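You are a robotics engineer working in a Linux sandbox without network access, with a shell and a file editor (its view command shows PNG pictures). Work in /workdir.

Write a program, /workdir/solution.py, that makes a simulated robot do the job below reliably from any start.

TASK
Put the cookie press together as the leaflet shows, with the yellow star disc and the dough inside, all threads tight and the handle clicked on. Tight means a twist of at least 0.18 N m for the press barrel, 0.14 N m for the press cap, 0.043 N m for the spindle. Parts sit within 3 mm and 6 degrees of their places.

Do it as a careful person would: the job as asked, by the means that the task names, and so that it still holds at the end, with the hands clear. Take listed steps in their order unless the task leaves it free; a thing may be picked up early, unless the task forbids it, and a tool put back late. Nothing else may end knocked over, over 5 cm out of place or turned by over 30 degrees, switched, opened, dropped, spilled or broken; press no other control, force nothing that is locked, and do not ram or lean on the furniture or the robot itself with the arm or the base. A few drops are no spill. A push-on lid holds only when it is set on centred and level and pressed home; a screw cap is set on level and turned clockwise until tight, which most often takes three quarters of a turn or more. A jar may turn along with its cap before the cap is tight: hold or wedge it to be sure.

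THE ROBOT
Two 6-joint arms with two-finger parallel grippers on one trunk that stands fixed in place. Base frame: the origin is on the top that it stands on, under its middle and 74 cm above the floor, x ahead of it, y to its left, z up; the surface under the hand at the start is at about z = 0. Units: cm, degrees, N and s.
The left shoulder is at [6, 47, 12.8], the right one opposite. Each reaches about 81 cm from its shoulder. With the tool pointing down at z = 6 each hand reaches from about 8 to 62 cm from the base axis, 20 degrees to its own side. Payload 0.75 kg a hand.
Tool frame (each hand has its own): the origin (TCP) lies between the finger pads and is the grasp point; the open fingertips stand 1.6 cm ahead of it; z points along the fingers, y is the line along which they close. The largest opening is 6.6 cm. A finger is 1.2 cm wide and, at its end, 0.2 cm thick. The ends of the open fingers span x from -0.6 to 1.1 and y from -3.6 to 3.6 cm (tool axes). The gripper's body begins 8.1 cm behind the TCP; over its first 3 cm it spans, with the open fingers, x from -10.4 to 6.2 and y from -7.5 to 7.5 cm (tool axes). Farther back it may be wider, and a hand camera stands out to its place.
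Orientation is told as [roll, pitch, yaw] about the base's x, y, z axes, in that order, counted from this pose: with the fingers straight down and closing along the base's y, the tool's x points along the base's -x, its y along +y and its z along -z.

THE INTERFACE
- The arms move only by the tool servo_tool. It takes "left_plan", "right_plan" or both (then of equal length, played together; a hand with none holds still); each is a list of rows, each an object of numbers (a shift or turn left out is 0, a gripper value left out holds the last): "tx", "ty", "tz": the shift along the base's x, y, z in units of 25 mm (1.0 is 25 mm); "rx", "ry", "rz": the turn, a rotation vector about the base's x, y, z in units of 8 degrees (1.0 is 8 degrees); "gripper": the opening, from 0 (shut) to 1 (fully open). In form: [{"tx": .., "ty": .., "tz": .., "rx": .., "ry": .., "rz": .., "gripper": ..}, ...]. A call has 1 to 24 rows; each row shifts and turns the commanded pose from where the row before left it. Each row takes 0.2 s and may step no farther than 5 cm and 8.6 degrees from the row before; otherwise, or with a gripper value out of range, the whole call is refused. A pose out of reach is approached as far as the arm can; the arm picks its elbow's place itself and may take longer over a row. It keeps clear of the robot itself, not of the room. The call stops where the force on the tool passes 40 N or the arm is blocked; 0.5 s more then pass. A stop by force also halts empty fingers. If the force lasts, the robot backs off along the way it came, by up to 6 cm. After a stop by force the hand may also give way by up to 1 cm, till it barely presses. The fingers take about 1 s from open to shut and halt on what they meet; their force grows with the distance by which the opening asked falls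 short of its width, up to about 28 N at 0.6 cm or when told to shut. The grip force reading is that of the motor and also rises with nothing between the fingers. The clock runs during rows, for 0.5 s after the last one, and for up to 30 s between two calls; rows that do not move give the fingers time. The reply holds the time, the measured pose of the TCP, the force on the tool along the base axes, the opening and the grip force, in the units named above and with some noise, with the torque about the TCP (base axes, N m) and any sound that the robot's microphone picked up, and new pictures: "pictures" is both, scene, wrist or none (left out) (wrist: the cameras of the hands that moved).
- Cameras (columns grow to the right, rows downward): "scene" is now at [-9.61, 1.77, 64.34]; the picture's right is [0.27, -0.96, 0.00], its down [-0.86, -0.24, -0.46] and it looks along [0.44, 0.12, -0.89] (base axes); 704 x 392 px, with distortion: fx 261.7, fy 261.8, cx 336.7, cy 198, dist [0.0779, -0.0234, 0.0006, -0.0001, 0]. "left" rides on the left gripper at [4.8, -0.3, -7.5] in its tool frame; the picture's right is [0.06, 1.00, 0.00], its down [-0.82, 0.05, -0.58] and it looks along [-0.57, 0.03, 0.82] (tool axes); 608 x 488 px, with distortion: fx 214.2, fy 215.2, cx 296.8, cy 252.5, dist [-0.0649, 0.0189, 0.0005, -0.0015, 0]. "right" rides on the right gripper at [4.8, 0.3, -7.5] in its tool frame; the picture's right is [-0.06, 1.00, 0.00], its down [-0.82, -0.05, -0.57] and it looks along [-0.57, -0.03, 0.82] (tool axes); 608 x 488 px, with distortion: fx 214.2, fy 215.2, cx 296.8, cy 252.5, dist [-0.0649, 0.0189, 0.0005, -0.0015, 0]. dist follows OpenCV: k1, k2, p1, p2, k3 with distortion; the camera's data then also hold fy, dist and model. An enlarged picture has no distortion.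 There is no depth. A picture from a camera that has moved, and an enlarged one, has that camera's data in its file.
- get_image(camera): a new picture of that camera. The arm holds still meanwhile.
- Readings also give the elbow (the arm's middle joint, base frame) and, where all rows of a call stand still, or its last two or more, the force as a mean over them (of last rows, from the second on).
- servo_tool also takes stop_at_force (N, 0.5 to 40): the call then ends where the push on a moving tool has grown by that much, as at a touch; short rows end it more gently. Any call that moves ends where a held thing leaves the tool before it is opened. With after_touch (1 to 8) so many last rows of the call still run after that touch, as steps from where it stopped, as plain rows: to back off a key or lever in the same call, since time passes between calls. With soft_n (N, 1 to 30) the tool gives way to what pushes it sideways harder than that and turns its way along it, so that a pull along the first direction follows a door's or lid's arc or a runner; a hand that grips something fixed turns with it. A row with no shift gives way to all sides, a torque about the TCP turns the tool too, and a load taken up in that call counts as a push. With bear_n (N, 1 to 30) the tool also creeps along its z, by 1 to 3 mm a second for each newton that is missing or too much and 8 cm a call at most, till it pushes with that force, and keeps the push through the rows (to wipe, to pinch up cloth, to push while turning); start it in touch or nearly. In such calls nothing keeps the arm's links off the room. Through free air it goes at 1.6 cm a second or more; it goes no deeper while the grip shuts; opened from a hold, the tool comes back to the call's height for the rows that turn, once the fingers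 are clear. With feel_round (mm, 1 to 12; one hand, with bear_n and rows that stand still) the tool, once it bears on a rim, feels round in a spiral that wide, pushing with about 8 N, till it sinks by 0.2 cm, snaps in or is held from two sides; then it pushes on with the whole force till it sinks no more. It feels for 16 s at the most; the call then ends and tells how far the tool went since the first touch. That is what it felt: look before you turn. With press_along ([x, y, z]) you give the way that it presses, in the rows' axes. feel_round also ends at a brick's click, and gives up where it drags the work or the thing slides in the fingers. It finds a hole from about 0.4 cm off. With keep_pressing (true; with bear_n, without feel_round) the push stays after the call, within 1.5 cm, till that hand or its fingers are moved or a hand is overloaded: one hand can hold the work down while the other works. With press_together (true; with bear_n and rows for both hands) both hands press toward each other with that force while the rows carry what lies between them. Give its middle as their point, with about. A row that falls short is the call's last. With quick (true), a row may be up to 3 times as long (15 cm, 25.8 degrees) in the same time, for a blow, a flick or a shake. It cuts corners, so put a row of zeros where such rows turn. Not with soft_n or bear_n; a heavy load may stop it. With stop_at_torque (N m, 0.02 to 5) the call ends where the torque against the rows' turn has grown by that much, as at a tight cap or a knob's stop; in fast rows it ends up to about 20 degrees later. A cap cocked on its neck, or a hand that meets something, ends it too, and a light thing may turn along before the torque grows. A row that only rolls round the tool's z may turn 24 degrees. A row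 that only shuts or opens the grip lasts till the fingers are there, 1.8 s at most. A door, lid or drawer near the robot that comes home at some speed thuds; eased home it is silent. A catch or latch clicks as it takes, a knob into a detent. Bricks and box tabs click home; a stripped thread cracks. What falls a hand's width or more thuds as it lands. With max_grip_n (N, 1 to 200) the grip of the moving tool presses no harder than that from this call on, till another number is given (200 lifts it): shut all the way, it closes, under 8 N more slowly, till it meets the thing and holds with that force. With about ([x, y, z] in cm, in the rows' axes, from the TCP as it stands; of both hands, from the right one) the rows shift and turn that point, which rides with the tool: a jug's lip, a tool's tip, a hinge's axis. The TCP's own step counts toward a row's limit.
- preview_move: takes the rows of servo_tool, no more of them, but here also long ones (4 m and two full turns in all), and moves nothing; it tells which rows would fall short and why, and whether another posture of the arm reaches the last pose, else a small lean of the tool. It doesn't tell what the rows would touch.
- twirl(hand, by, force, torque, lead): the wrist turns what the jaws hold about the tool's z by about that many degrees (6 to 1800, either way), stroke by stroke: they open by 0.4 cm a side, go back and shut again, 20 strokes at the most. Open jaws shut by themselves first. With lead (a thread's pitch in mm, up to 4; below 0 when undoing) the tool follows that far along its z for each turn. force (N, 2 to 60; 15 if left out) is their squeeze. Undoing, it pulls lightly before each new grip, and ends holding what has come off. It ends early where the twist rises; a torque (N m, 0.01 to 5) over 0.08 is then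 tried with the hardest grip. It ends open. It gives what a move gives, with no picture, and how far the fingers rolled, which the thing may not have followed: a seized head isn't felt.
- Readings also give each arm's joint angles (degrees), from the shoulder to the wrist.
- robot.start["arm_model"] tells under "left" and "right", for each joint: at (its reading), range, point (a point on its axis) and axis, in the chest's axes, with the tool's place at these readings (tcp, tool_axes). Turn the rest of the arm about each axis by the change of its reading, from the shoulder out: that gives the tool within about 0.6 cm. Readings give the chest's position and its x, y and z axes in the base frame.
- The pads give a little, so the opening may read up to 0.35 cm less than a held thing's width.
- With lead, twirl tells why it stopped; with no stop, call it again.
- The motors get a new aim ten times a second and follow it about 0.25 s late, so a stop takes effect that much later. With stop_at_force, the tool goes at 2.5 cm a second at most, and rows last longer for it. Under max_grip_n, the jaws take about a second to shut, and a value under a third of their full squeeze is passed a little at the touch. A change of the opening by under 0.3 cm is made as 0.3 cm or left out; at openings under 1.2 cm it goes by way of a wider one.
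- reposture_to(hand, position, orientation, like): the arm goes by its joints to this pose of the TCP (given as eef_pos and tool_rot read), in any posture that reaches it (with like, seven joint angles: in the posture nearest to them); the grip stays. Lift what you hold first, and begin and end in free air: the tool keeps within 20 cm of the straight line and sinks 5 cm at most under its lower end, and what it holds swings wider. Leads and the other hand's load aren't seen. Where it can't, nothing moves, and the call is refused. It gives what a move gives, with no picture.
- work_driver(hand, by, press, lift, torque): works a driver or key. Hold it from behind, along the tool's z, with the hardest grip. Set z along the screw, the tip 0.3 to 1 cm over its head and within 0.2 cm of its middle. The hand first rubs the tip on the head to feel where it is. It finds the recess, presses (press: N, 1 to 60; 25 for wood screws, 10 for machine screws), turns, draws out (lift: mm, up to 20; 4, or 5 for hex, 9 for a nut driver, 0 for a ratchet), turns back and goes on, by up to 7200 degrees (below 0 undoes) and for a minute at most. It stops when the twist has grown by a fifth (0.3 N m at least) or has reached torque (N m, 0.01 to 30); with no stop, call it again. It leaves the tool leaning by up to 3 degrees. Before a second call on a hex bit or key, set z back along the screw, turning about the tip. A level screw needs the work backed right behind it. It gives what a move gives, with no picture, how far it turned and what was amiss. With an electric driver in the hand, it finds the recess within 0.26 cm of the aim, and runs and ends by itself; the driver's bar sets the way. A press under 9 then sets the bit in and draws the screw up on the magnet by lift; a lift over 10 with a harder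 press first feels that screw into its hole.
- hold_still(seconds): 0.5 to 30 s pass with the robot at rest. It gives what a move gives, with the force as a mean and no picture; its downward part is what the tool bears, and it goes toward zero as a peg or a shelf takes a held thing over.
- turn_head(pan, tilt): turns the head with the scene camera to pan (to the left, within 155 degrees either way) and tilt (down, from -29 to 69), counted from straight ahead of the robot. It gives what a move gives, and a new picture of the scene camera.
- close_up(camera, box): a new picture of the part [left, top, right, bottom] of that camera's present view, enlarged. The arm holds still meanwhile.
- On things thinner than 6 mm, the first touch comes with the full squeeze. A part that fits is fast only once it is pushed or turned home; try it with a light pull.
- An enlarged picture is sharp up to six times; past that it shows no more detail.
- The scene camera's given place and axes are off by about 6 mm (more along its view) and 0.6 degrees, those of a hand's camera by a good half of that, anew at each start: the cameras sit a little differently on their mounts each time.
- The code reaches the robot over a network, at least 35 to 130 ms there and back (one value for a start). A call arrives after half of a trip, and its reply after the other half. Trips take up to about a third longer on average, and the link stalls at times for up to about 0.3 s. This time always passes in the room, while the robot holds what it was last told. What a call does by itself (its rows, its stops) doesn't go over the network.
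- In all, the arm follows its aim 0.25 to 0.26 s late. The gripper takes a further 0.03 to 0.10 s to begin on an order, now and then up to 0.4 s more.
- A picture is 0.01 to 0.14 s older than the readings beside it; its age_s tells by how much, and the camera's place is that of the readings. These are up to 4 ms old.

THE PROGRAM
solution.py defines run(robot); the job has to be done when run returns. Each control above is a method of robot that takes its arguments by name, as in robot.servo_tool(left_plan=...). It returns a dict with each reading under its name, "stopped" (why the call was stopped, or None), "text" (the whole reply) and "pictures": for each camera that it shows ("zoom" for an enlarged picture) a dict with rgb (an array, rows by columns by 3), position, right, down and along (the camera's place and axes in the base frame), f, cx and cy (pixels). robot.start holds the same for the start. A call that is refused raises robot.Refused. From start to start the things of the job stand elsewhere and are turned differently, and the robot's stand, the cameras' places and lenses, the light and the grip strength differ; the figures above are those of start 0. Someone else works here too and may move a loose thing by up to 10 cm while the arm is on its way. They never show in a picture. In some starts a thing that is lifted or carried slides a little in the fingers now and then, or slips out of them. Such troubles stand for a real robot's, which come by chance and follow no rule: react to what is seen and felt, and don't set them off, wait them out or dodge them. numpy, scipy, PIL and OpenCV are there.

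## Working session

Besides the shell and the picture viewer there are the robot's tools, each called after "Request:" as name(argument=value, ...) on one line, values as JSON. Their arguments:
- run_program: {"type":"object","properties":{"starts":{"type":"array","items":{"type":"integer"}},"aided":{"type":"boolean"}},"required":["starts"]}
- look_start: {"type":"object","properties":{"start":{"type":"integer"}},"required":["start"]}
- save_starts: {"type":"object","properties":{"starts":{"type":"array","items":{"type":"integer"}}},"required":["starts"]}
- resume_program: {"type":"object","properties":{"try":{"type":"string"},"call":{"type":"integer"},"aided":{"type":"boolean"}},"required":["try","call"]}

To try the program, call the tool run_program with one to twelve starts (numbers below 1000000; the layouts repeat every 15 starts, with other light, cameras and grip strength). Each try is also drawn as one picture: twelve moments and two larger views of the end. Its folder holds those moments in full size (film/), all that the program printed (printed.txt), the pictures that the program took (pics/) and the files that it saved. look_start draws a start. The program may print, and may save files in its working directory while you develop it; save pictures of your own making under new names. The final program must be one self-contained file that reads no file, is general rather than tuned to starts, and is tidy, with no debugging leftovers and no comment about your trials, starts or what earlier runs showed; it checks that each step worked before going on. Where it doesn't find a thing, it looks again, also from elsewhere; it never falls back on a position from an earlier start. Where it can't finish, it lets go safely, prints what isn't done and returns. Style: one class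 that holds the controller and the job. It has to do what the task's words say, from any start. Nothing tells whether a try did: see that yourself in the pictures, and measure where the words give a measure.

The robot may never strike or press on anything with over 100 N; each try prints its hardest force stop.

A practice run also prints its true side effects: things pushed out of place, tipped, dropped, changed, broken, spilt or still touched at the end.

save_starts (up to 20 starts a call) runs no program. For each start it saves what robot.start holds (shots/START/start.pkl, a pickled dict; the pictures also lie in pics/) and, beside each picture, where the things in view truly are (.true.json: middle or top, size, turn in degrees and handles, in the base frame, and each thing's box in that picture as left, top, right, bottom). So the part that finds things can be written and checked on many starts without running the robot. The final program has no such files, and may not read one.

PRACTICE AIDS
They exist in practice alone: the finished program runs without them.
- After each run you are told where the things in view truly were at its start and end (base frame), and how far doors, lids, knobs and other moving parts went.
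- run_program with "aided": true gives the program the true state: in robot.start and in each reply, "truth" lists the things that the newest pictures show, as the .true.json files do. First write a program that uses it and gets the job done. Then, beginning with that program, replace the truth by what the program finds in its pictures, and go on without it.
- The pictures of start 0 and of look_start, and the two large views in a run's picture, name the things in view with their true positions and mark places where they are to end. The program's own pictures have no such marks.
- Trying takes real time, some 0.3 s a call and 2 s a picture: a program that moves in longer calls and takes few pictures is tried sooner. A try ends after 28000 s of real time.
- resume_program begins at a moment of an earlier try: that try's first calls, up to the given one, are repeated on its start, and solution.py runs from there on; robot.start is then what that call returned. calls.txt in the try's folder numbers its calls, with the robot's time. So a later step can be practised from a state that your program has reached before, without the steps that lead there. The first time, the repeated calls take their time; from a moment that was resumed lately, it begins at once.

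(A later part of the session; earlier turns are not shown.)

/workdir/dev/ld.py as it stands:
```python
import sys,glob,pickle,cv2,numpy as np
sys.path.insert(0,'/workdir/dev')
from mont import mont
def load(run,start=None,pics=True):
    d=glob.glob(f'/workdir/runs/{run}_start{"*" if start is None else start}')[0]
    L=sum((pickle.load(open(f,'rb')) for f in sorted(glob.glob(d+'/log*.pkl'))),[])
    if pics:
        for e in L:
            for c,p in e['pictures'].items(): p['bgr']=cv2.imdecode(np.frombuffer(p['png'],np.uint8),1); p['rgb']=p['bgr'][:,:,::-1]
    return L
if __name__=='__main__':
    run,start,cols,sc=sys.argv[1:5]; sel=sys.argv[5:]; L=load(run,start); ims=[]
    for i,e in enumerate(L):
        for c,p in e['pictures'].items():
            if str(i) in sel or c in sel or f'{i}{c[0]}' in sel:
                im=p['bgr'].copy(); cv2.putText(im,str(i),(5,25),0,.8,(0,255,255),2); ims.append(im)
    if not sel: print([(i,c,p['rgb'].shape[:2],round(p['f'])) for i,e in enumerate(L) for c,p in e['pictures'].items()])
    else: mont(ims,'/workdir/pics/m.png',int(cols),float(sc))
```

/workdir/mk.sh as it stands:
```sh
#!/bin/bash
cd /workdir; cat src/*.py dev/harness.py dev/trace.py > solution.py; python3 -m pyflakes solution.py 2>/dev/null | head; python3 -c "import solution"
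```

```bash
cd /workdir && sed -n 301,500p src/f_job.py; cat dev/harness.py dev/trace.py t.sh ih.sh
```

```text
            raise Setback(f"the {hand} hand cannot bring the {name} to the press")
        self.line_up(hand, 0.03, 0.7)
        for doubt, aside in ((0.03, 0), (0.3, 0), (0.1, 0.15), (0.1, -0.15)):
            shift = aside * self.tool(hand)[:3, 0]
            self.line_up(hand, doubt, 0.25, shift)
            bottom = part.lands - 0.4 * bool(part.turns or name == "handle")
            self.creep(hand, shifted(self.aim(hand, bottom), shift), 0.4 if name == "dough" else 0.2)
            if part.turns:
                self.bear(hand, part.push / 3)
            if name == "spindle":
                self.doubt(name, [0, 0, 0.3, 0, 1, 0])
                self.check_hold(hand)
            if self.height_on_press(name) < part.entered:
                return
            self.creep(hand, self.aim(hand, part.rim + 0.7))
        raise Setback(f"the {name} does not go in")

    def line_up(self, hand, doubt, gap, shift=0.0):
        """Look at the held part and the press, and bring the one over the other with a gap."""
        name = self.held(hand)
        self.doubt("ring", [doubt, doubt, 0, 0, 0, 0])
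        found = self.check_hold(hand, "ring", *[other for other in self.fitted if PARTS[other].turns][-1:])
        if not any(found.get(other) for other in ("ring", *self.fitted)):
            raise Setback("the press is not where it was")
        self.creep(hand, shifted(self.aim(hand, PARTS[name].rim + gap), shift), 0.3)

    def height_on_press(self, name):
        """How high a part's underside is in the press; infinite if it is elsewhere."""
        place = self.where(name)[:3, 3] - self.where("ring")[:3, 3]
        return place[2] if norm(place[:2]) < 2.5 and name != "ring" else np.inf

    def mount(self, hand, name):
        """Let go of a part that is on the press, which may have slid a little under it."""
        self.bear(hand, 0)
        T = inverse(self.where("ring")) @ self.where(name)
        self.doubt("ring", (0.1 + norm(T[:2, 3])) * np.array([1, 1, 0, 0, 0, 0]))
        height = max(T[2, 3], PARTS[name].seat) if not self.fast else PARTS[name].seat
        self.put(name, pose(height * Z, swing(T[:3, 2], Z) @ T[:3, :3]), SEATED, "ring")
        self.set_fingers(hand, PARTS[name].width + (0.55 if name == "piston" else 2.6))

    def regrip(self, hand, name):
        """Roll the open hand back and take the part on the press afresh."""
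        self.rise(hand, 0.8)
        self.roll(hand, JOINT_LOW[5] + 8 - self.joints(hand)[5])
        if not any(self.observe(hand, "ring", name)[other] for other in ("ring", name)):
            raise Setback("the press is not where it was")
        tool = self.tool(hand)
        self.creep(hand, pose(carry(self.where(name), PARTS[name].grip * Z[None])[0], swing(tool[:3, 2], -Z) @ tool[:3, :3]))
        self.grip(hand, name)

    def screw(self, hand, name):
        """Turn a part clockwise, stroke by stroke, while a push keeps the foot from turning along. Tight is when the
        twist exceeds that of the running thread by more than is asked; tells whether it got there."""
        part = PARTS[name]
        while True:
            self.bear(hand, part.push * np.interp(self.turned - part.turns, [-part.turns, -400, 100, 500], [0.5, 1, 1, 1.35]))
            while (stroke := min(JOINT_HIGH[5] - 4 - self.joints(hand)[5], 66 if self.turned < part.turns - 130 else 33)) > 10:
                self.roll(hand, stroke, THREAD_PITCH)
                self.turned += stroke
                self.twists.append(self.twist(hand))
                wanted = part.tight * np.interp(self.turned - part.turns, [300, 700], [1.2, 1]) + 0.015
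                if len(self.twists) > 4 and np.mean(self.twists[-2:]) - np.percentile(self.twists, 20) > wanted:
                    return True
            if self.turned > part.turns + 800:
                return False
            self.mount(hand, name)
            self.regrip(hand, name)

    def press_home(self, hand):
        """Push ever harder until a snap is heard, or the hand slides; tells whether it was heard."""
        start = self.tool(hand)[2, 3]
        for force in range(8, 33, 3):
            if not self.clicked and self.tool(hand)[2, 3] > start - 0.45:
                self.bear(hand, force)
        return self.clicked

    def click(self, hand):
        """Press the handle home: as it is held, and failing that with the fingertips on its hub."""
        if not self.press_home(hand):
            self.mount(hand, "handle")
            self.withdraw(hand, "handle")
            self.set_fingers(hand, 0.8)
            self.see(hand, "handle")
            tool = self.tool(hand)
            hub = carry(self.where("handle"), (SHAPES["handle"].height + FINGER_TIP) * Z[None])[0]
            for gap in (0.5, -0.4):
                self.creep(hand, pose(hub + gap * Z, swing(tool[:3, 2], -Z) @ tool[:3, :3]), 0.25)
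            self.press_home(hand)
            self.bear(hand, 0)
        return self.clicked

    def lift_out(self, hand):
        """Take the held part off the press and set it down."""
        name = self.held(hand)
        if self.height_on_press(name) < PARTS[name].rim + 1:
            self.creep(hand, shifted(self.tool(hand), (PARTS[name].rim + 1.3 - self.height_on_press(name)) * Z))
        self.set_down(hand)

    def due(self):
        return next((name for name in list(PARTS)[1:] if name not in self.fitted), None)

    def fasten(self, hand, name):
        """Screw or click the held part on. One that misses its thread comes out again; the barrel, then, was on its head."""
        slid_in = name == "barrel" and not self.turned and self.height_on_press(name) < PARTS[name].seat + 0.25
        self.fast = not slid_in and (self.click(hand) if name == "handle" else self.screw(hand, name))
        if not self.fast and name != "handle":
            self.turned = 0
            self.lift_out(hand)
            if name == "barrel":
                self.turn_over(name)
        if not self.fast:
            raise Setback(f"the {name} does not take hold")

    def fit_part(self, name):
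        """One step of the leaflet; it goes on where an earlier attempt has left the part."""
        part = PARTS[name]
        if self.rides_on(name, "ring"):
            hand = None if self.fast else self.reach(name)
        else:
            self.turned, self.twists, self.clicked, self.fast = 0, [], False, not (part.turns or name == "handle")
            self.prepare()
            hand = self.fetch(name)
            self.insert(hand, name)
        if not self.fast:
            self.fasten(hand, name)
        if hand and self.held(hand):
            self.mount(hand, name)
        if not self.in_place(name, hand):
            self.lose(name)
            raise Setback(f"the {name} is not in its place")
        self.fitted.append(name)
        if part.turns:
            self.parts["ring"] = Record(**vars(part) | {"grip": part.seat + part.grip})

    def in_place(self, name, hand):
        """Whether the hand's camera, or else the head's, sees a part in its place in the press."""
        if hand:
            self.withdraw(hand, "ring")
            if self.observe(hand, "ring", name)[name]:
                return True
            self.park(hand)
        return self.observe("scene", "ring", name)[name]

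    # ---- the whole job

    def lose(self, name):
        """Think of a thing as lying somewhere below its last known place, until it is found again."""
        T = self.where(name)
        self.put(name, pose(T[:3, 3] * [1, 1, 0], swing(T[:3, 2], Z) @ T[:3, :3]), [0.5, 0.5, 0.03, 0.2, 0.2, 6])

    def stand_back(self, hand):
        """Get a hand empty and out of the way, with what it held safe on the table or on the press."""
        name = self.held(hand)
        if self.arms[hand].adrift:
            self.anchor(hand)
        if name and abs(self.width(hand) - self.parts[name].width) > 0.55:
            self.lose(name)
        elif name and self.height_on_press(name) < PARTS[name].rim and (self.turned or self.fast):
            self.mount(hand, name)
        elif name:
            self.lift_out(hand)
        for _ in range(12):
            if self.clearance(hand, self.joints(hand)[None], self.width(hand))[0] < 1.2:
                self.rise(hand, 1.5)
        self.park(hand)

    def persist(self, step, *arguments):
        """Carry out a step; after a setback, stand back, look over the table again and begin it anew."""
        for self.setbacks in range(ATTEMPTS):
            try:
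                for hand in HANDS:
                    self.stand_back(hand)
                self.survey()
                return step(*arguments)
            except Setback as setback:
                print(f"Setback: {setback}.")
        raise Setback("too many setbacks")

    def assemble(self):
        for hand in HANDS:
            self.fold_away(hand)
        for hand in HANDS:
            self.persist(self.calibrate, hand)
        for name in list(PARTS)[1:]:
            self.persist(self.fit_part, name)
        for hand in HANDS:
            self.stand_back(hand)

# ======== dev harness
import pickle, sys, time, traceback
np.set_printoptions(precision=2, suppress=True, linewidth=170)
import builtins
say=builtins.print
def print(*a,**k):
    if TRACE_FILE:
        with open('trace.txt','a') as f: say(*a,file=f,**{x:y for x,y in k.items() if x!='file'})
    else: say(*a,**k)
TRACE_FILE=False
TN={'press foot ring':'ring','star disc':'disc','dough log':'dough','piston':'piston','press barrel':'barrel','press cap':'cap','spindle':'spindle','press handle':'handle','leaflet':'leaflet','spindle block':'block','ribbon disc':'blue disc','flower disc':'green disc','disc board':'board','dough saucer':'saucer'}
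class Proxy:
    def __init__(s,robot):
        s._r=robot; s.log=[]; s.Refused=robot.Refused; s.truth={}; s.start=s.rec('start',{},robot.start)
    def rec(s,name,kw,r):
        d={k:v for k,v in r.items() if k!='pictures'}; d['pictures']={}
        for c,p in (r.get('pictures') or {}).items():
            d['pictures'][c]={k:v for k,v in p.items() if k!='rgb'}; d['pictures'][c]['png']=cv2.imencode('.jpg',np.ascontiguousarray(p['rgb'][:,:,::-1]),[cv2.IMWRITE_JPEG_QUALITY,97,cv2.IMWRITE_JPEG_SAMPLING_FACTOR,cv2.IMWRITE_JPEG_SAMPLING_FACTOR_444])[1].tobytes()
        for t in r.get('truth') or []: s.truth[TN.get(t['name'],t['name'])]=t
        d['name']=name; d['kw']=kw; s.log.append(d)
        return {k:v for k,v in r.items() if k!='truth'}
    def __getattr__(s,name):
        def f(**kw):
            try: r=getattr(s._r,name)(**kw)
            except s.Refused as e:
                s.log.append(dict(name=name,kw=kw,refused=str(e),pictures={})); print('  #%d REFUSED'%(len(s.log)-1),name,e); raise
            known=('time_s','left_','right_','chest','head pan','left joints','right joints','stops so far')
            ex=[l for l in r['text'].split('\n') if l.strip() and not l.startswith(known) and 'times; it has' not in l and l!='taken']
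            if ex and name!='preview_move': print('  #%d %s:'%(len(s.log),name),' | '.join(ex)[:200])
            return s.rec(name,kw,r)
        return f
    def save(s):
        for k in range(0,len(s.log),100): pickle.dump(s.log[k:k+100],open('log%02d.pkl'%(k//100),'wb'))
def true_pose(name,t):
    h=SHAPES[name].height; c=np.array(t['centre'],float)
    R=turn(Z*t['yaw'])@turn(Y*t['tilt'])
    if name=='board': return pose(c*[1,1,0],R)
    if name=='leaflet': return pose(c*[1,1,0]+R[:,1]*5.65,R)
    if name=='dough' and t['tilt']>45: R=turn(Z*t['yaw'])@turn(X*t['tilt'])
    return pose(c-R[:,2]*h/2,R)
def traced(name,show=None):
    f=getattr(CookiePress,name)
    def g(s,*a,**k):
        t0=time.process_time()
        r=f(s,*a,**k)
        txt=show(s,r,*a) if show else ''
        if txt is not None: print('#%d %s(%s)'%(len(s.robot.log)-1,name,','.join(x if isinstance(x,str) else '%.0f'%x for x in a if isinstance(x,(str,int,float)))),txt,'[%.0fs]'%(time.process_time()-t0) if time.process_time()-t0>4 else '')
        return r
    setattr(CookiePress,name,g)
def est_err(s,n):
    last=[e for e in s.robot.log[-12:] if e.get('truth')]
    t=next((t for e in last[::-1] for t in e['truth'] if TN[t['name']]==n),None)
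    if not t or n not in s.frames: return None
    return s.middle(n)-t['centre'],t
def show_obs(s,r,cam,*close):
    o=''.join(' %s%s'%(n[:3],{True:'+',False:'!',None:'?'}[v]) for n,v in r.items() if v is not None or n in close)
    for n in close:
        e=est_err(s,n)
        if e: o+=' | %s err %s tilt %.1f/%s'%(n,e[0],tilt_of(s.where(n)),e[1]['tilt'])
        if n in s.frames and s.frames[n].parent in HANDS:
            T=s.frames[n].pose; o+=' inhand %s %s'%(T[:3,3]+s.parts[n].grip*T[:3,2],T[:2,2]*57.3)
    return o
def show_survey(s,r):
    o=''
    for n in s.things():
        t=s.robot.truth.get(n)
        if t and n not in('leaflet','board'):
            d=s.middle(n)-t['centre']
            if norm(d)>.5: o+=' %s%s'%(n,d.round(1))
    return o
def hand_state(s,h): return 'tcp %s j6 %.0f F %.0f tw %.2f w %.2f'%(s.tool(h)[:3,3],s.joints(h)[5],s.push(h),s.twist(h),s.width(h))
traced('observe',show_obs); traced('survey',show_survey)
traced('calibrate',lambda s,r,h:'%s sd %s'%(s.arms[h].offsets,np.sqrt(np.diag(s.covariance)[s.slots[CAMERAS[h]]])))
traced('approach',lambda s,r,h,*a:'None' if r is None else 'to %s lean %.0f q %s'%(r[:3,3],180-tilt_of(r),s.joints(h).round()))
traced('creep',lambda s,r,h,T,*a:None if r and norm(s.miss(h,T)[0][:2])<.1 and abs(s.miss(h,T)[0][2])<.4 else '%s miss %s '%(r,s.miss(h,T)[0][:5])+hand_state(s,h))
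for n in('grip','roll','bear','mount'): traced(n,lambda s,r,h,*a:hand_state(s,h))
traced('choose_site',lambda s,r:r)
for n in('take','set_down','fit_part','lose'): traced(n)
traced('insert',lambda s,r,h,n:'height %.2f true %s'%(s.height_on_press(n),s.robot.truth.get(n,{}).get('centre')))
traced('in_place',lambda s,r,*a:r)
SNAP={}
def snapped(name):
    f=getattr(CookiePress,name)
    def g(s,*a):
        SNAP[len(s.robot.log)]=pickle.dumps(dict(fn=name,args=a,frames=s.frames,cov=s.covariance.astype('f4'),arms=s.arms,last={k:v for k,v in s.last.items() if k!='pictures'},fitted=s.fitted))
        return f(s,*a)
    setattr(CookiePress,name,g)
snapped('observe'); snapped('search'); snapped('look') if 0 else None
import os
os.makedirs('dbg',exist_ok=True)
def picture_of(p,m,zoom=1.,lab=''):
    im=np.clip(p.image[:,:,::-1]*135,0,255).astype(np.uint8); im[~p.free]//=2
    k=zoom/len(im); im=cv2.resize(im,(int(zoom),int(zoom)),interpolation=cv2.INTER_CUBIC)
    for name,T,bl in m:
        e=drawn(p,name,T,bl)
        for u in (e.at+.5)*k-.5: cv2.circle(im,(int(u[0]*16),int(u[1]*16)),12,(0,255,0),-1,cv2.LINE_AA,4)
    cv2.putText(im,lab,(2,12),0,.4,(0,255,255),1); return im
match0=CookiePress.match
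def match(s,view,name):
    x=match0(s,view,name)
    if x and hasattr(s.robot,'log'):
        k=len(s.robot.log)-1; s.count=getattr(s,'count',0)+1
        cv2.imwrite('dbg/%04d_%s_%04d.jpg'%(k,name.replace(' ',''),s.count),picture_of(x.patch,[('gripped dough' if name=='dough' and s.frames[name].parent in HANDS else name,x.T,x.blockers)],300,'%d %s sc%.2f sh%.2f se%.2f su%.0f'%(k,name[:3],x.score,x.share,x.seen,x.surprise)))
    return x
CookiePress.match=match
servo0=CookiePress.servo
def servo(s,h,rows,**k):
    servo0(s,h,rows,**k); s.robot.log[-1]['joint']=(h,s.arms[h].command.copy(),s.reading(h),s.arms[h].sag.copy(),s.held(h))
CookiePress.servo=servo
def true_vote(s,view):
    t=s.robot.truth['barrel']; return s.where('barrel')[:3,2]@true_pose('barrel',t)[:3,2]
CookiePress.end_vote=true_vote
def run(robot):
    global TRACE_FILE; TRACE_FILE=True
    R=Proxy(robot); t0=time.process_time()
    try: CookiePress(R).assemble()
    except Exception: say(*[l.replace('  File "solution.py", line','') for l in traceback.format_exc().split('\n') if not l.startswith('    ') and ', in g' not in l],sep=' | ')
    finally: R.save(); __import__('gzip').open('snap.gz','wb',1).write(pickle.dumps(SNAP)); pickle.dump({f:open('dbg/'+f,'rb').read() for f in os.listdir('dbg')},open('dbg.pkl','wb')); __import__('shutil').rmtree('dbg'); say('cpu %.0f calls %d'%(time.process_time()-t0,len(R.log)))
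#!/bin/bash
# t.sh RUN START [from to] : brief trace, or the full lines between two calls
f=/workdir/runs/$1_start$2/trace.txt
if [ -z "$3" ]; then grep -E "Setback|^  #|fit_part|insert|lose|in_place.*(False|None)|set_down|Trace|not done" $f | cut -c1-${W:-130} | awk '{printf "%s%s", $0, (/insert|set_down/?" ":"\n")}'
else awk -v a=$3 -v b=$4 '{ if (match($0,/#[0-9]+/)) n=substr($0,RSTART+1,RLENGTH-1)+0; if (n>=a && n<=b) print }' $f | sed -E 's/ +/ /g; s/\[ /[/g; s/ \]/]/g' | cut -c1-${W:-240}; fi
#!/bin/bash
grep inhand /workdir/runs/$1_start$2/trace.txt | sed -E 's/^(#[0-9]+).*\| ([a-z]+) err[^|]*inhand/\1 \2/; s/ +/ /g; s/\[ /[/g; s/ \]/]/g' | awk '{ if ($2!=l) printf "\n"; l=$2; printf "%s; ", $0}'; echo
```

```bash
cd /workdir && ./mk.sh; df -h /workdir | tail -1; du -sh runs; ls runs | tail -8
```

```text
/dev/vda        252G  2.6G   79G   4% /
1.2G	runs
043_start0
043_start1
043_start3
043_start4
043_start6
043_start7
043_start8
043_start9
```

Request:
run_program(starts=[30,31,34,36], aided=true)

```text
start 30: the program ran to its end; ended at 1137 s after 966 calls; force stops 0; side effects: none; picture: runs/044_start30/film.png
truly, at the start (base frame, cm): press foot ring middle [16.3, 6.3, 1.4], turned -105.0 degrees; star disc middle [-0.5, 21.3, 2.4], turned -69.0 degrees; dough log middle [11.2, 30.2, 3.6], turned -85.0 degrees; piston middle [19.3, -5.3, 1.4], turned -88.0 degrees; press barrel middle [19.2, 19.3, 2.5], turned -171.0 degrees; press cap middle [4.5, -26.0, 1.3], turned -122.0 degrees; spindle middle [18.4, -12.6, 5.8], turned -94.0 degrees; press handle middle [30.5, -0.5, 1.2], turned -127.0 degrees; leaflet middle [47.1, -15.8, 13.3], turned -90.0 degrees; dough saucer middle [20.5, 33.0, 0.4], turned -90.0 degrees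; flower disc middle [-0.6, 29.1, 2.4], turned -89.0 degrees; spindle block middle [18.4, -12.6, 1.8], turned -94.0 degrees
truly, at the end (base frame, cm): press foot ring middle [16.0, -23.4, 1.4], turned 98.0 degrees; star disc middle [16.0, -23.3, 1.6], turned 162.0 degrees; dough log middle [11.2, 30.2, 3.6], turned -85.0 degrees; piston middle [27.8, -20.2, 1.4], turned -107.0 degrees; press barrel middle [16.0, -23.4, 7.0], turned 133.0 degrees; press cap middle [4.5, -26.0, 1.3], turned -122.0 degrees; spindle middle [18.6, -12.7, 5.8], turned -93.0 degrees; press handle middle [30.5, -0.5, 1.2], turned -127.0 degrees; spindle block middle [18.6, -12.7, 1.8], turned -93.0 degrees; leaflet middle [47.1, -15.8, 13.3], turned -90.0 degrees; dough saucer middle [20.5, 33.0, 0.4], turned -90.0 degrees; flower disc middle [-0.6, 29.1, 2.4], turned -89.0 degrees; ribbon disc middle [-0.3, 13.5, 2.4], turned -49.0 degrees; disc board middle [-0.5, 21.3, 1.1], turned -89.0 degrees
Traceback (most recent call last): |  1754, in run |  1635, in assemble |  1627, in persist | RuntimeError: too many setbacks | 
cpu 270 calls 967

start 31: the program ran to its end; ended at 257 s after 300 calls; force stops 0; side effects: none; picture: runs/044_start31/film.png
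truly, at the start (base frame, cm): press foot ring middle [22.8, -0.5, 1.4], turned -103.0 degrees; star disc middle [3.3, 24.2, 2.4], turned -88.0 degrees; dough log middle [35.5, 18.4, 3.6], turned -166.0 degrees; piston middle [1.1, -34.3, 1.4], turned -134.0 degrees; press barrel middle [26.0, 13.2, 2.5], turned 118.0 degrees; press cap middle [17.6, -20.9, 1.3], turned -20.0 degrees; spindle middle [7.9, -13.8, 5.8], turned -64.0 degrees; press handle middle [16.1, -33.0, 1.2], turned 69.0 degrees; leaflet middle [43.5, -19.8, 13.3], turned -90.0 degrees; dough saucer middle [20.5, 33.0, 0.4], turned -90.0 degrees; spindle block middle [7.9, -13.9, 1.8], turned -64.0 degrees; flower disc middle [5.7, 31.6, 2.4], turned -108.0 degrees; disc board middle [3.3, 24.2, 1.1], turned -108.0 degrees; ribbon disc middle [0.9, 16.8, 2.4], turned -68.0 degrees
truly, at the end (base frame, cm): press foot ring middle [12.4, -2.3, 1.4], turned -93.0 degrees; star disc middle [12.3, -2.4, 1.6], turned -79.0 degrees; dough log middle [35.5, 18.4, 3.6], turned -166.0 degrees; piston middle [1.1, -34.3, 1.4], turned -134.0 degrees; press barrel middle [26.0, 13.2, 2.5], turned 118.0 degrees; press cap middle [17.6, -20.9, 1.3], turned -20.0 degrees; spindle middle [7.9, -13.8, 5.8], turned -64.0 degrees; press handle middle [16.1, -33.0, 1.2], turned 69.0 degrees; dough saucer middle [20.5, 33.0, 0.4], turned -90.0 degrees; flower disc middle [5.7, 31.6, 2.4], turned -108.0 degrees; disc board middle [3.3, 24.2, 1.1], turned -108.0 degrees; leaflet middle [43.5, -19.8, 13.3], turned -90.0 degrees
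Traceback (most recent call last): |  1754, in run |  1635, in assemble |  1627, in persist | RuntimeError: too many setbacks | 
cpu 63 calls 301

start 34: the program ran to its end; ended at 255 s after 280 calls; force stops 0; side effects: none; picture: runs/044_start34/film.png
truly, at the start (base frame, cm): press foot ring middle [12.7, -7.3, 1.4], turned -158.0 degrees; star disc middle [1.3, 20.6, 2.4], turned -69.0 degrees; dough log middle [32.4, 16.0, 3.6], turned -49.0 degrees; piston middle [26.3, -13.9, 1.4], turned -57.0 degrees; press barrel middle [19.7, 19.6, 2.5], turned 114.0 degrees; press cap middle [4.4, -21.4, 1.3], turned 17.0 degrees; spindle middle [16.6, -23.0, 5.8], turned -64.0 degrees; press handle middle [21.2, -40.3, 1.2], turned 170.0 degrees; leaflet middle [48.3, -18.7, 13.3], turned -85.0 degrees; spindle block middle [16.6, -23.0, 1.8], turned -64.0 degrees; dough saucer middle [20.5, 33.0, 0.4], turned -90.0 degrees; ribbon disc middle [1.5, 12.8, 2.4], turned -49.0 degrees; disc board middle [1.3, 20.6, 1.1], turned -89.0 degrees; flower disc middle [1.1, 28.4, 2.4], turned -89.0 degrees
truly, at the end (base frame, cm): press foot ring middle [11.7, -2.7, 1.4], turned -156.0 degrees; star disc middle [11.7, -2.7, 1.6], turned -51.0 degrees; dough log middle [32.4, 16.0, 3.6], turned -49.0 degrees; piston middle [26.3, -13.9, 1.4], turned -57.0 degrees; press barrel middle [19.7, 19.6, 2.5], turned 114.0 degrees; press cap middle [4.4, -21.4, 1.3], turned 17.0 degrees; spindle middle [16.6, -23.0, 5.8], turned -64.0 degrees; press handle middle [21.2, -40.3, 1.2], turned 170.0 degrees; dough saucer middle [20.5, 33.0, 0.4], turned -90.0 degrees; spindle block middle [16.6, -23.0, 1.8], turned -64.0 degrees; flower disc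 middle [1.1, 28.4, 2.4], turned -89.0 degrees; disc board middle [1.3, 20.6, 1.1], turned -89.0 degrees; leaflet middle [48.3, -18.7, 13.3], turned -85.0 degrees
Traceback (most recent call last): |  1754, in run |  1635, in assemble |  1627, in persist | RuntimeError: too many setbacks | 
cpu 61 calls 281

start 36: the program ran to its end; ended at 829 s after 714 calls; force stops 1, the hardest at 45 N; side effects: press foot is still touched; press barrel is still touched; picture: runs/044_start36/film.png
truly, at the start (base frame, cm): press foot ring middle [27.4, 11.3, 1.4], turned 144.0 degrees; star disc middle [-4.3, 20.3, 2.4], turned -79.0 degrees; dough log middle [15.6, 22.4, 2.0], turned -23.0 degrees; piston middle [11.9, -32.2, 1.4], turned -33.0 degrees; press barrel middle [14.4, 14.2, 2.5], turned -175.0 degrees; press cap middle [-6.0, -26.4, 1.3], turned -83.0 degrees; spindle middle [17.3, -15.2, 5.8], turned -95.0 degrees; press handle middle [7.0, -21.8, 1.2], turned 34.0 degrees; dough saucer middle [18.9, 33.1, 0.4], turned -102.0 degrees; leaflet middle [34.5, -29.6, 13.3], turned -94.0 degrees; flower disc middle [-3.1, 28.0, 2.4], turned -99.0 degrees
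truly, at the end (base frame, cm): press foot ring middle [5.0, -14.3, 1.7], turned -82.0 degrees; star disc middle [5.1, -14.3, 1.9], turned 116.0 degrees; dough log middle [15.6, 22.3, 2.0], turned -23.0 degrees; piston middle [11.9, -32.2, 1.4], turned -33.0 degrees; press barrel middle [5.1, -14.1, 7.4], turned -99.0 degrees; press cap middle [-6.0, -26.4, 1.3], turned -83.0 degrees; spindle middle [17.3, -15.2, 5.8], turned -95.0 degrees; press handle middle [7.0, -21.8, 1.2], turned 34.0 degrees; spindle block middle [17.3, -15.2, 1.8], turned -95.0 degrees; ribbon disc middle [-5.5, 12.6, 2.4], turned -59.0 degrees; dough saucer middle [18.9, 33.1, 0.4], turned -102.0 degrees; leaflet middle [34.5, -29.6, 13.3], turned -94.0 degrees; disc board middle [-4.3, 20.3, 1.1], turned -99.0 degrees; flower disc middle [-3.1, 28.0, 2.4], turned -99.0 degrees
Traceback (most recent call last): |  1754, in run |  1635, in assemble |  1627, in persist | RuntimeError: too many setbacks | 
cpu 777 calls 715
```

```bash
cd /workdir; for s in 30 31 34 36; do echo "== $s"; ./t.sh 044 $s; done
```

```text
== 30
#135 set_down(right)   #182 set_down(left)   #229 insert(left,disc) height 3.14 true [11.9, -2.6, 3.3]  #236 fit_part(disc)  [6s]
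#330 set_down(left)   #382 insert(left,barrel) height 2.43 true [12.4, -2.2, 7.7]  #523 set_down(left)   Setback: the barrel does not take hold.
Setback: no place for the ring.
#580 set_down(left)  [50s] #640 set_down(left)   Setback: the barrel does not take hold.
#697 set_down(left)   Setback: the barrel is not where it was.
#774 set_down(right)   Setback: the barrel does not take hold.
#839 set_down(right)   Setback: the barrel does not take hold.
#898 set_down(right)  [10s] Setback: the barrel is not where it was.
#966 set_down(right)   Setback: the barrel does not take hold.
== 31
#136 set_down(right)   #197 insert(left,disc) height 3.36 true [12.5, -2.4, 3.5]  #208 fit_part(disc)  [5s]
Setback: no hand can get at the barrel.
Setback: no hand can get at the barrel.
Setback: no hand can get at the barrel.
Setback: no hand can get at the barrel.
Setback: no hand can get at the barrel.
Setback: no hand can get at the barrel.
Setback: no hand can get at the barrel.
Setback: no hand can get at the barrel.
== 34
#134 set_down(right)   #181 insert(left,disc) height 3.25 true [11.9, -2.4, 3.4]  #189 fit_part(disc)  [4s]
Setback: no hand can get at the barrel.
Setback: no hand can get at the barrel.
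Setback: no hand can get at the barrel.
Setback: no hand can get at the barrel.
Setback: no hand can get at the barrel.
Setback: no hand can get at the barrel.
Setback: no hand can get at the barrel.
Setback: no hand can get at the barrel.
== 36
#126 set_down(left)   #185 insert(left,disc) height 3.26 true [12.6, -2.6, 3.5]  #194 fit_part(disc)  [4s]
#270 set_down(left)   #335 insert(left,barrel) height 2.48 true [12.7, -2.6, 7.7]  #481 set_down(left)   Setback: the barrel does not take hold.
  #492 servo_tool: stopped in row 10 (left hand): the force on the tool passed its limit at 45 N (the readings are from after the 
Setback: stopped in row 10 (left hand): the force on the tool passed its limit at 45 N (the readings are from after the stop); the
Setback: no place for the ring.
#548 set_down(left)  [18s] #605 set_down(left)   Setback: the barrel is not where it was.
#679 set_down(right)   Setback: the barrel does not take hold.
Setback: no place for the ring.
Setback: no place for the ring.
Setback: no place for the ring.
```

```bash
cd /workdir && W=150 ./t.sh 044 30 360 525
```

```text
#367 creep(left,0) True miss [0. 0.08 0.94 -0.56 -0.38] tcp [12.5 -2.37 11.83] j6 -152 F 1 tw -0.02 w 4.87 
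#370 observe(left,ring,barrel) spi+ blo+ han+ dou+ rin+ bar+ | ring err [0.07 0.16 -0.07] tilt 0.0/0 | barrel err [0.06 0.08 -0.] tilt 0.6/0 inhand [-
#381 creep(left,0) False miss [0.02 0.17 -0.49 1.51 -0.52] tcp [12.54 -2.18 11.79] j6 -151 F 12 tw 0.02 w 4.84 
#382 bear(left,7) tcp [12.56 -2.14 11.79] j6 -151 F 6 tw -0.03 w 4.84 
#382 insert(left,barrel) height 2.43 true [12.4, -2.2, 7.7] 
#383 bear(left,10) tcp [12.53 -1.94 11.8] j6 -151 F 3 tw 0.01 w 4.84 
#384 roll(left,66,0) tcp [12.45 -1.8 11.78] j6 -86 F 1 tw 0.07 w 4.84 
#385 roll(left,66,0) tcp [12.44 -1.77 11.67] j6 -20 F 1 tw 0.04 w 4.84 
#386 roll(left,66,0) tcp [12.41 -1.89 11.6] j6 46 F 5 tw 0.05 w 4.84 
#387 roll(left,66,0) tcp [12.42 -1.88 11.6] j6 113 F 7 tw 0.04 w 4.84 
#388 roll(left,51,0) tcp [12.42 -1.96 11.55] j6 164 F 6 tw 0.03 w 4.84 
#389 bear(left,0) tcp [12.41 -1.87 11.53] j6 165 F -5 tw -0.05 w 4.84 
#390 mount(left,barrel) tcp [12.33 -2. 11.55] j6 165 F 1 tw -0.05 w 6.60 
#393 roll(left,-325) tcp [12.37 -2.03 12.89] j6 -160 F 0 tw -0.05 w 6.60 
#396 observe(left,ring,barrel) blo+ han+ dou+ rin+ bar+ | ring err [0.09 0.05 -0.07] tilt 0.0/0 | barrel err [0.07 0.04 0.] tilt 0.1/0 
#405 grip(left,barrel) tcp [12.13 -1.93 11.74] j6 -161 F -1 tw -0.06 w 4.90 
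#406 bear(left,21) tcp [12.16 -1.92 11.72] j6 -161 F 27 tw -0.06 w 4.90 
#407 roll(left,66,0) tcp [12.13 -1.91 11.62] j6 -96 F 21 tw 0.05 w 4.87 
#408 roll(left,66,0) tcp [12.17 -1.84 11.54] j6 -30 F 23 tw 0.02 w 4.87 
#409 roll(left,66,0) tcp [12.2 -1.85 11.43] j6 36 F 23 tw 0.04 w 4.87 
#410 roll(left,66,0) tcp [12.24 -1.91 11.35] j6 102 F 26 tw 0.04 w 4.87 
#411 roll(left,62,0) tcp [12.18 -1.94 11.19] j6 164 F 27 tw 0.04 w 4.84 
#412 bear(left,0) tcp [12.18 -1.94 11.19] j6 164 F 7 tw -0.01 w 4.84 
#413 mount(left,barrel) tcp [12.16 -2. 11.18] j6 164 F 2 tw -0.01 w 6.60 
#416 roll(left,-325) tcp [12.23 -1.86 11.66] j6 -159 F -3 tw -0.10 w 6.60 
#419 observe(left,ring,barrel) blo+ han+ dou+ rin+ bar+ | ring err [0.08 0.1 -0.07] tilt 0.0/0 | barrel err [0.06 0.1 -0.02] tilt 0.1/0 
#423 grip(left,barrel) tcp [12.1 -1.87 11.36] j6 -159 F -1 tw -0.03 w 4.90 
#424 bear(left,21) tcp [12.12 -1.83 11.35] j6 -159 F 21 tw -0.05 w 4.90 
#425 roll(left,33,0) tcp [12.14 -1.79 11.3] j6 -127 F 20 tw 0.01 w 4.90 
#426 roll(left,33,0) tcp [12.14 -1.78 11.27] j6 -94 F 21 tw -0.01 w 4.90 
#427 roll(left,33,0) tcp [11.98 -1.64 11.04] j6 -62 F 16 tw 0.24 w 4.90 
#428 roll(left,33,0) tcp [11.9 -1.51 10.57] j6 -29 F 16 tw 0.23 w 4.84 
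#429 roll(left,33,0) tcp [11.87 -1.36 10.25] j6 4 F 14 tw 0.18 w 4.84 
#430 roll(left,33,0) tcp [12.19 -1.28 10.13] j6 37 F 9 tw 0.19 w 4.84 
#431 roll(left,33,0) tcp [12.01 -1.33 9.95] j6 71 F 8 tw 0.12 w 4.87 
#432 roll(left,33,0) tcp [12.43 -1.3 9.89] j6 103 F 6 tw 0.16 w 4.87 
#433 roll(left,33,0) tcp [11.99 -1.35 9.79] j6 137 F 9 tw 0.12 w 4.87 
#434 roll(left,27,0) tcp [11.93 -1.34 9.63] j6 164 F 9 tw 0.19 w 4.87 
#435 bear(left,0) tcp [11.93 -1.38 9.63] j6 164 F 4 tw 0.08 w 4.87 
#436 mount(left,barrel) tcp [11.93 -1.38 9.63] j6 164 F -1 tw -0.01 w 6.57 
#439 roll(left,-325) tcp [11.59 -1.48 10.59] j6 -160 F -2 tw -0.11 w 6.57 
#442 observe(left,ring,barrel) blo+ han+ dou+ rin+ bar+ | ring err [0.05 0.15 -0.07] tilt 0.0/0 | barrel err [0.04 0.15 -0.05] tilt 0.1/0 
#446 grip(left,barrel) tcp [11.83 -1.23 11.25] j6 -160 F 1 tw -0.05 w 4.84 
#447 bear(left,24) tcp [11.86 -1.19 11.25] j6 -159 F 21 tw -0.07 w 4.84 
#448 roll(left,33,0) tcp [11.56 -1.01 10.68] j6 -128 F 18 tw 0.22 w 4.84 
#449 roll(left,33,0) tcp [11.68 -0.84 10.26] j6 -95 F 11 tw 0.23 w 4.87 
#450 roll(left,33,0) tcp [11.74 -0.84 10.13] j6 -62 F 15 tw 0.15 w 4.87 
#451 roll(left,33,0) tcp [11.73 -0.84 10.08] j6 -29 F 12 tw 0.20 w 4.87 
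#452 roll(left,33,0) tcp [11.8 -0.77 10.04] j6 4 F 9 tw 0.13 w 4.87 
#453 roll(left,33,0) tcp [11.57 -0.74 9.8] j6 37 F 11 tw 0.17 w 4.87 
#454 roll(left,33,0) tcp [11.99 -0.61 9.66] j6 70 F 8 tw 0.14 w 4.87 
#455 roll(left,33,0) tcp [11.77 -0.66 9.57] j6 103 F 10 tw 0.17 w 4.90 
#456 roll(left,33,0) tcp [11.63 -0.6 9.51] j6 136 F 9 tw 0.14 w 4.87 
#457 roll(left,28,0) tcp [11.58 -0.61 9.42] j6 164 F 7 tw 0.10 w 4.87 
#458 bear(left,0) tcp [11.57 -0.61 9.43] j6 165 F -0 tw -0.02 w 4.87 
#459 mount(left,barrel) tcp [11.56 -0.62 9.43] j6 165 F 2 tw -0.05 w 6.57 
#462 roll(left,-325) tcp [11.43 -0.8 10.57] j6 -159 F -1 tw -0.12 w 6.57 
#465 observe(left,ring,barrel) blo+ han+ dou+ rin+ bar+ | ring err [0.15 0.07 -0.07] tilt 0.0/0 | barrel err [0.12 0.06 -0.06] tilt 0.2/0 
#472 creep(left) True miss [0. 0.11 -0.11 -0.89 -0.12] tcp [11.51 -0.57 11.39] j6 -159 F -1 tw -0.05 w 6.57 
#473 grip(left,barrel) tcp [11.55 -0.57 11.41] j6 -159 F 0 tw -0.06 w 4.84 
#474 bear(left,28) tcp [11.54 -0.52 11.39] j6 -159 F 25 tw -0.14 w 4.84 
#475 roll(left,33,0) tcp [11.68 0.03 10.36] j6 -127 F 19 tw 0.19 w 4.87 
#476 roll(left,33,0) tcp [12.13 0.29 9.77] j6 -94 F 16 tw 0.16 w 4.93 
#477 roll(left,33,0) tcp [12.11 0.34 9.68] j6 -61 F 12 tw 0.14 w 4.93 
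#478 roll(left,33,0) tcp [11.95 0.33 9.57] j6 -28 F 16 tw 0.19 w 4.90 
#479 roll(left,33,0) tcp [11.75 0.37 9.21] j6 4 F 9 tw 0.20 w 4.90 
#480 roll(left,33,0) tcp [12.27 0.53 9.15] j6 38 F 11 tw 0.19 w 4.90 
#481 roll(left,33,0) tcp [12.64 0.54 9.12] j6 71 F 10 tw 0.17 w 4.90 
#482 roll(left,33,0) tcp [12.56 0.29 9.05] j6 104 F 9 tw 0.08 w 4.93 
#483 roll(left,33,0) tcp [11.9 0.34 8.91] j6 137 F 9 tw 0.13 w 4.93 
#484 roll(left,27,0) tcp [11.64 0.48 8.72] j6 164 F 6 tw 0.08 w 4.87 
#499 creep(left) True miss [0.01 -0.14 0.06 -0.03 0.32] tcp [11.57 0.61 13.52] j6 164 F -3 tw -0.04 w 4.87 
#501 approach(left,2) to [16.06 13.9 9.63] lean 1 q [-73. 1. 110. -0. 68. 167.] 
#503 observe(left,barrel) dou! gre! bar! | barrel err [0.03 -0.12 -2.66] tilt 1.2/6 inhand [-0.11 0. 0.13] [-0.75 0.] 
#519 bear(left,0) tcp [15.96 13.81 9.59] j6 167 F -3 tw -0.11 w 4.87 
#523 set_down(left) 
Setback: the barrel does not take hold.
```

```bash
cd /workdir && W=150 ./t.sh 044 36 325 482; cat dev/tz.py
```

```text
#334 creep(left,0) False miss [-0.01 0.19 -0.53 -0.18 -0.11] tcp [12.15 -2.74 11.96] j6 -154 F 12 tw 0.00 w 4.84 
#335 bear(left,7) tcp [12.15 -2.76 11.96] j6 -154 F 2 tw -0.01 w 4.84 
#335 insert(left,barrel) height 2.48 true [12.7, -2.6, 7.7] 
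#336 bear(left,10) tcp [12.15 -2.72 11.95] j6 -154 F 5 tw 0.02 w 4.84 
#337 roll(left,66,0) tcp [12.24 -2.74 11.9] j6 -89 F 6 tw 0.12 w 4.84 
#338 roll(left,66,0) tcp [12.1 -2.68 11.87] j6 -23 F 5 tw 0.05 w 4.84 
#339 roll(left,66,0) tcp [12.05 -2.62 11.82] j6 43 F 6 tw 0.07 w 4.84 
#340 roll(left,66,0) tcp [12.09 -2.61 11.74] j6 109 F 9 tw 0.08 w 4.84 
#341 roll(left,55,0) tcp [12.16 -2.58 11.7] j6 164 F 5 tw 0.10 w 4.84 
#342 bear(left,0) tcp [12.16 -2.58 11.69] j6 164 F -3 tw 0.06 w 4.84 
#343 mount(left,barrel) tcp [12.22 -2.58 11.69] j6 164 F -4 tw 0.02 w 6.60 
#346 roll(left,-324) tcp [12.2 -2.67 13.02] j6 -159 F -0 tw -0.05 w 6.60 
#349 observe(left,ring,barrel) dou+ rin+ bar+ | ring err [-0.6 -0.12 -0.05] tilt 0.1/0 | barrel err [-0.62 -0.16 0.05] tilt 0.3/0 
#357 creep(left) True miss [-0.02 0.12 0.48 -0.52 -0.52] tcp [12.19 -2.71 11.22] j6 -159 F 1 tw 0.01 w 6.60 
#358 grip(left,barrel) tcp [12.16 -2.7 11.21] j6 -159 F 1 tw 0.01 w 4.90 
#359 bear(left,21) tcp [12.18 -2.68 11.2] j6 -159 F 20 tw 0.03 w 4.90 
#360 roll(left,66,0) tcp [12.06 -2.56 11.13] j6 -93 F 20 tw 0.09 w 4.90 
#361 roll(left,66,0) tcp [12.12 -2.43 11.06] j6 -27 F 18 tw 0.06 w 4.90 
#362 roll(left,66,0) tcp [12.29 -2.41 10.96] j6 39 F 19 tw 0.08 w 4.90 
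#363 roll(left,66,0) tcp [12.39 -2.56 10.9] j6 105 F 19 tw 0.08 w 4.90 
#364 roll(left,59,0) tcp [12.14 -2.61 10.82] j6 164 F 18 tw 0.09 w 4.90 
#365 bear(left,0) tcp [12.13 -2.63 10.82] j6 164 F 0 tw 0.04 w 4.90 
#366 mount(left,barrel) tcp [12.15 -2.67 10.81] j6 164 F 3 tw 0.02 w 6.60 
#369 roll(left,-324) tcp [12.24 -2.72 11.85] j6 -159 F -1 tw -0.04 w 6.60 
#372 observe(left,ring,barrel) dou+ rin+ bar+ | ring err [-0.5 -0.17 -0.05] tilt 0.1/0 | barrel err [-0.52 -0.19 0.01] tilt 0.2/0 
#379 creep(left) True miss [-0.13 0.17 -0.14 -0.95 -0.54] tcp [12.21 -2.68 11.51] j6 -159 F -2 tw -0.04 w 6.60 
#380 grip(left,barrel) tcp [12.2 -2.83 11.52] j6 -159 F 5 tw -0.00 w 4.84 
#381 bear(left,21) tcp [12.21 -2.83 11.52] j6 -159 F 23 tw -0.02 w 4.84 
#382 roll(left,33,0) tcp [12.05 -2.76 11.44] j6 -127 F 25 tw 0.10 w 4.84 
#383 roll(left,33,0) tcp [11.96 -2.62 11.37] j6 -94 F 24 tw 0.07 w 4.84 
#384 roll(left,33,0) tcp [12.1 -2.58 11.23] j6 -62 F 23 tw 0.23 w 4.84 
#385 roll(left,33,0) tcp [12.38 -2.59 10.51] j6 -28 F 15 tw 0.18 w 4.87 
#386 roll(left,33,0) tcp [12.49 -2.39 10.] j6 4 F 11 tw 0.25 w 4.84 
#387 roll(left,33,0) tcp [12.91 -2.32 9.79] j6 37 F 11 tw 0.27 w 4.84 
#388 roll(left,33,0) tcp [13.33 -2.28 9.74] j6 70 F 7 tw 0.24 w 4.84 
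#389 roll(left,33,0) tcp [13.34 -2.32 9.7] j6 103 F 13 tw 0.23 w 4.84 
#390 roll(left,33,0) tcp [12.29 -2.33 9.35] j6 136 F 5 tw 0.16 w 4.80 
#391 roll(left,28,0) tcp [12.23 -2.31 9.2] j6 164 F 10 tw 0.23 w 4.77 
#392 bear(left,0) tcp [12.25 -2.29 9.2] j6 165 F 1 tw 0.07 w 4.77 
#393 mount(left,barrel) tcp [12.24 -2.32 9.2] j6 165 F 1 tw 0.04 w 6.57 
#396 roll(left,-325) tcp [12.22 -2.36 9.91] j6 -160 F -4 tw -0.04 w 6.57 
#399 observe(left,ring,barrel) dou+ rin+ bar+ | ring err [-0.61 -0.07 -0.05] tilt 0.1/0 | barrel err [-0.61 -0.1 -0.05] tilt 0.2/0 
#405 grip(left,barrel) tcp [11.7 -1.78 11.31] j6 -161 F 0 tw 0.03 w 4.90 
#406 bear(left,24) tcp [11.74 -1.76 11.31] j6 -161 F 16 tw 0.04 w 4.90 
#407 roll(left,33,0) tcp [11.73 -1.52 10.72] j6 -130 F 16 tw 0.32 w 4.84 
#408 roll(left,33,0) tcp [11.69 -1.42 10.34] j6 -96 F 13 tw 0.29 w 4.84 
#409 roll(left,33,0) tcp [11.79 -1.36 10.11] j6 -63 F 13 tw 0.30 w 4.87 
#410 roll(left,33,0) tcp [11.77 -1.25 10.04] j6 -30 F 12 tw 0.29 w 4.87 
#411 roll(left,33,0) tcp [11.65 -1.16 9.75] j6 3 F 6 tw 0.21 w 4.87 
#412 roll(left,33,0) tcp [12.19 -1.05 9.7] j6 36 F 7 tw 0.20 w 4.87 
#413 roll(left,33,0) tcp [12.02 -1.17 9.53] j6 69 F 8 tw 0.21 w 4.87 
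#414 roll(left,33,0) tcp [12.05 -1.17 9.48] j6 102 F 5 tw 0.20 w 4.87 
#415 roll(left,33,0) tcp [11.8 -1.21 9.38] j6 135 F 8 tw 0.24 w 4.87 
#416 roll(left,29,0) tcp [11.7 -1.19 9.24] j6 164 F 6 tw 0.21 w 4.87 
#417 bear(left,0) tcp [11.69 -1.17 9.24] j6 165 F 0 tw 0.14 w 4.87 
#418 mount(left,barrel) tcp [11.68 -1.19 9.24] j6 165 F 2 tw 0.09 w 6.57 
#421 roll(left,-325) tcp [11.76 -1.27 10.21] j6 -160 F -2 tw 0.03 w 6.57 
#424 observe(left,ring,barrel) dou+ rin+ bar+ | ring err [-0.5 -0.13 -0.05] tilt 0.1/0 | barrel err [-0.52 -0.15 0.05] tilt 0.2/0 
#433 grip(left,barrel) tcp [11.7 -1.13 11.14] j6 -160 F 0 tw 0.02 w 4.87 
#434 bear(left,28) tcp [11.69 -1.12 11.11] j6 -160 F 25 tw -0.02 w 4.87 
#435 roll(left,33,0) tcp [11.51 -0.85 10.31] j6 -128 F 17 tw 0.31 w 4.84 
#436 roll(left,33,0) tcp [11.69 -0.63 9.79] j6 -95 F 10 tw 0.25 w 4.87 
#437 roll(left,33,0) tcp [11.71 -0.59 9.67] j6 -62 F 13 tw 0.24 w 4.87 
#438 roll(left,33,0) tcp [11.67 -0.51 9.57] j6 -29 F 8 tw 0.21 w 4.87 
#439 roll(left,33,0) tcp [11.75 -0.43 9.32] j6 4 F 10 tw 0.22 w 4.87 
#440 roll(left,33,0) tcp [11.91 -0.37 9.15] j6 37 F 7 tw 0.24 w 4.90 
#441 roll(left,33,0) tcp [12.41 -0.28 9.13] j6 70 F 5 tw 0.20 w 4.90 
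#442 roll(left,33,0) tcp [12.15 -0.34 9.06] j6 103 F 6 tw 0.23 w 4.90 
#443 roll(left,33,0) tcp [11.6 -0.41 9.02] j6 136 F 9 tw 0.26 w 4.90 
#444 roll(left,28,0) tcp [11.64 -0.4 8.92] j6 164 F 7 tw 0.25 w 4.90 
#457 creep(left) True miss [0.04 -0.14 -0.03 -2.28 -0.02] tcp [11.61 -0.63 13.31] j6 164 F -2 tw 0.04 w 4.90 
#459 approach(left,2) to [22.04 9.96 9.33] lean 1 q [-67. 11. 98. 1. 69. 163.] 
#461 observe(left,barrel) rin! dou+ sau+ gre+ bar! | barrel err [-0.34 -0.36 -2.14] tilt 0.8/4 inhand [-0.06 0. -0.17] [0.91 -0.] 
#476 creep(left,0) True miss [0.09 0.1 0.09 0.08 -0.67] tcp [22.05 9.87 9.14] j6 164 F 0 tw 0.12 w 4.90 
#477 bear(left,0) tcp [22.05 9.87 9.14] j6 163 F 1 tw 0.11 w 4.90 
#480 creep(left) True miss [-0.09 -0.17 0.08 -0.12 0.15] tcp [22.13 10.04 9.86] j6 164 F -6 tw 0.07 w 6.60 
#481 set_down(left) 
Setback: the barrel does not take hold.
import sys,pickle
import numpy as np
run,st=sys.argv[1:3]; names=sys.argv[3].split(','); a,b=(int(x) for x in sys.argv[4:6]) if len(sys.argv)>4 else (0,9999)
from ld import load; L=load(run,st,False)
last=None
for i,e in enumerate(L):
    if a<=i<=b and e.get('truth'):
        o=' '.join('%s %s y%s t%s |'%(t['name'][-6:],t['centre'],t['yaw'],t['tilt']) for t in e['truth'] if any(n in t['name'] for n in names))
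        if o and o!=last: print(i,o); last=o
```

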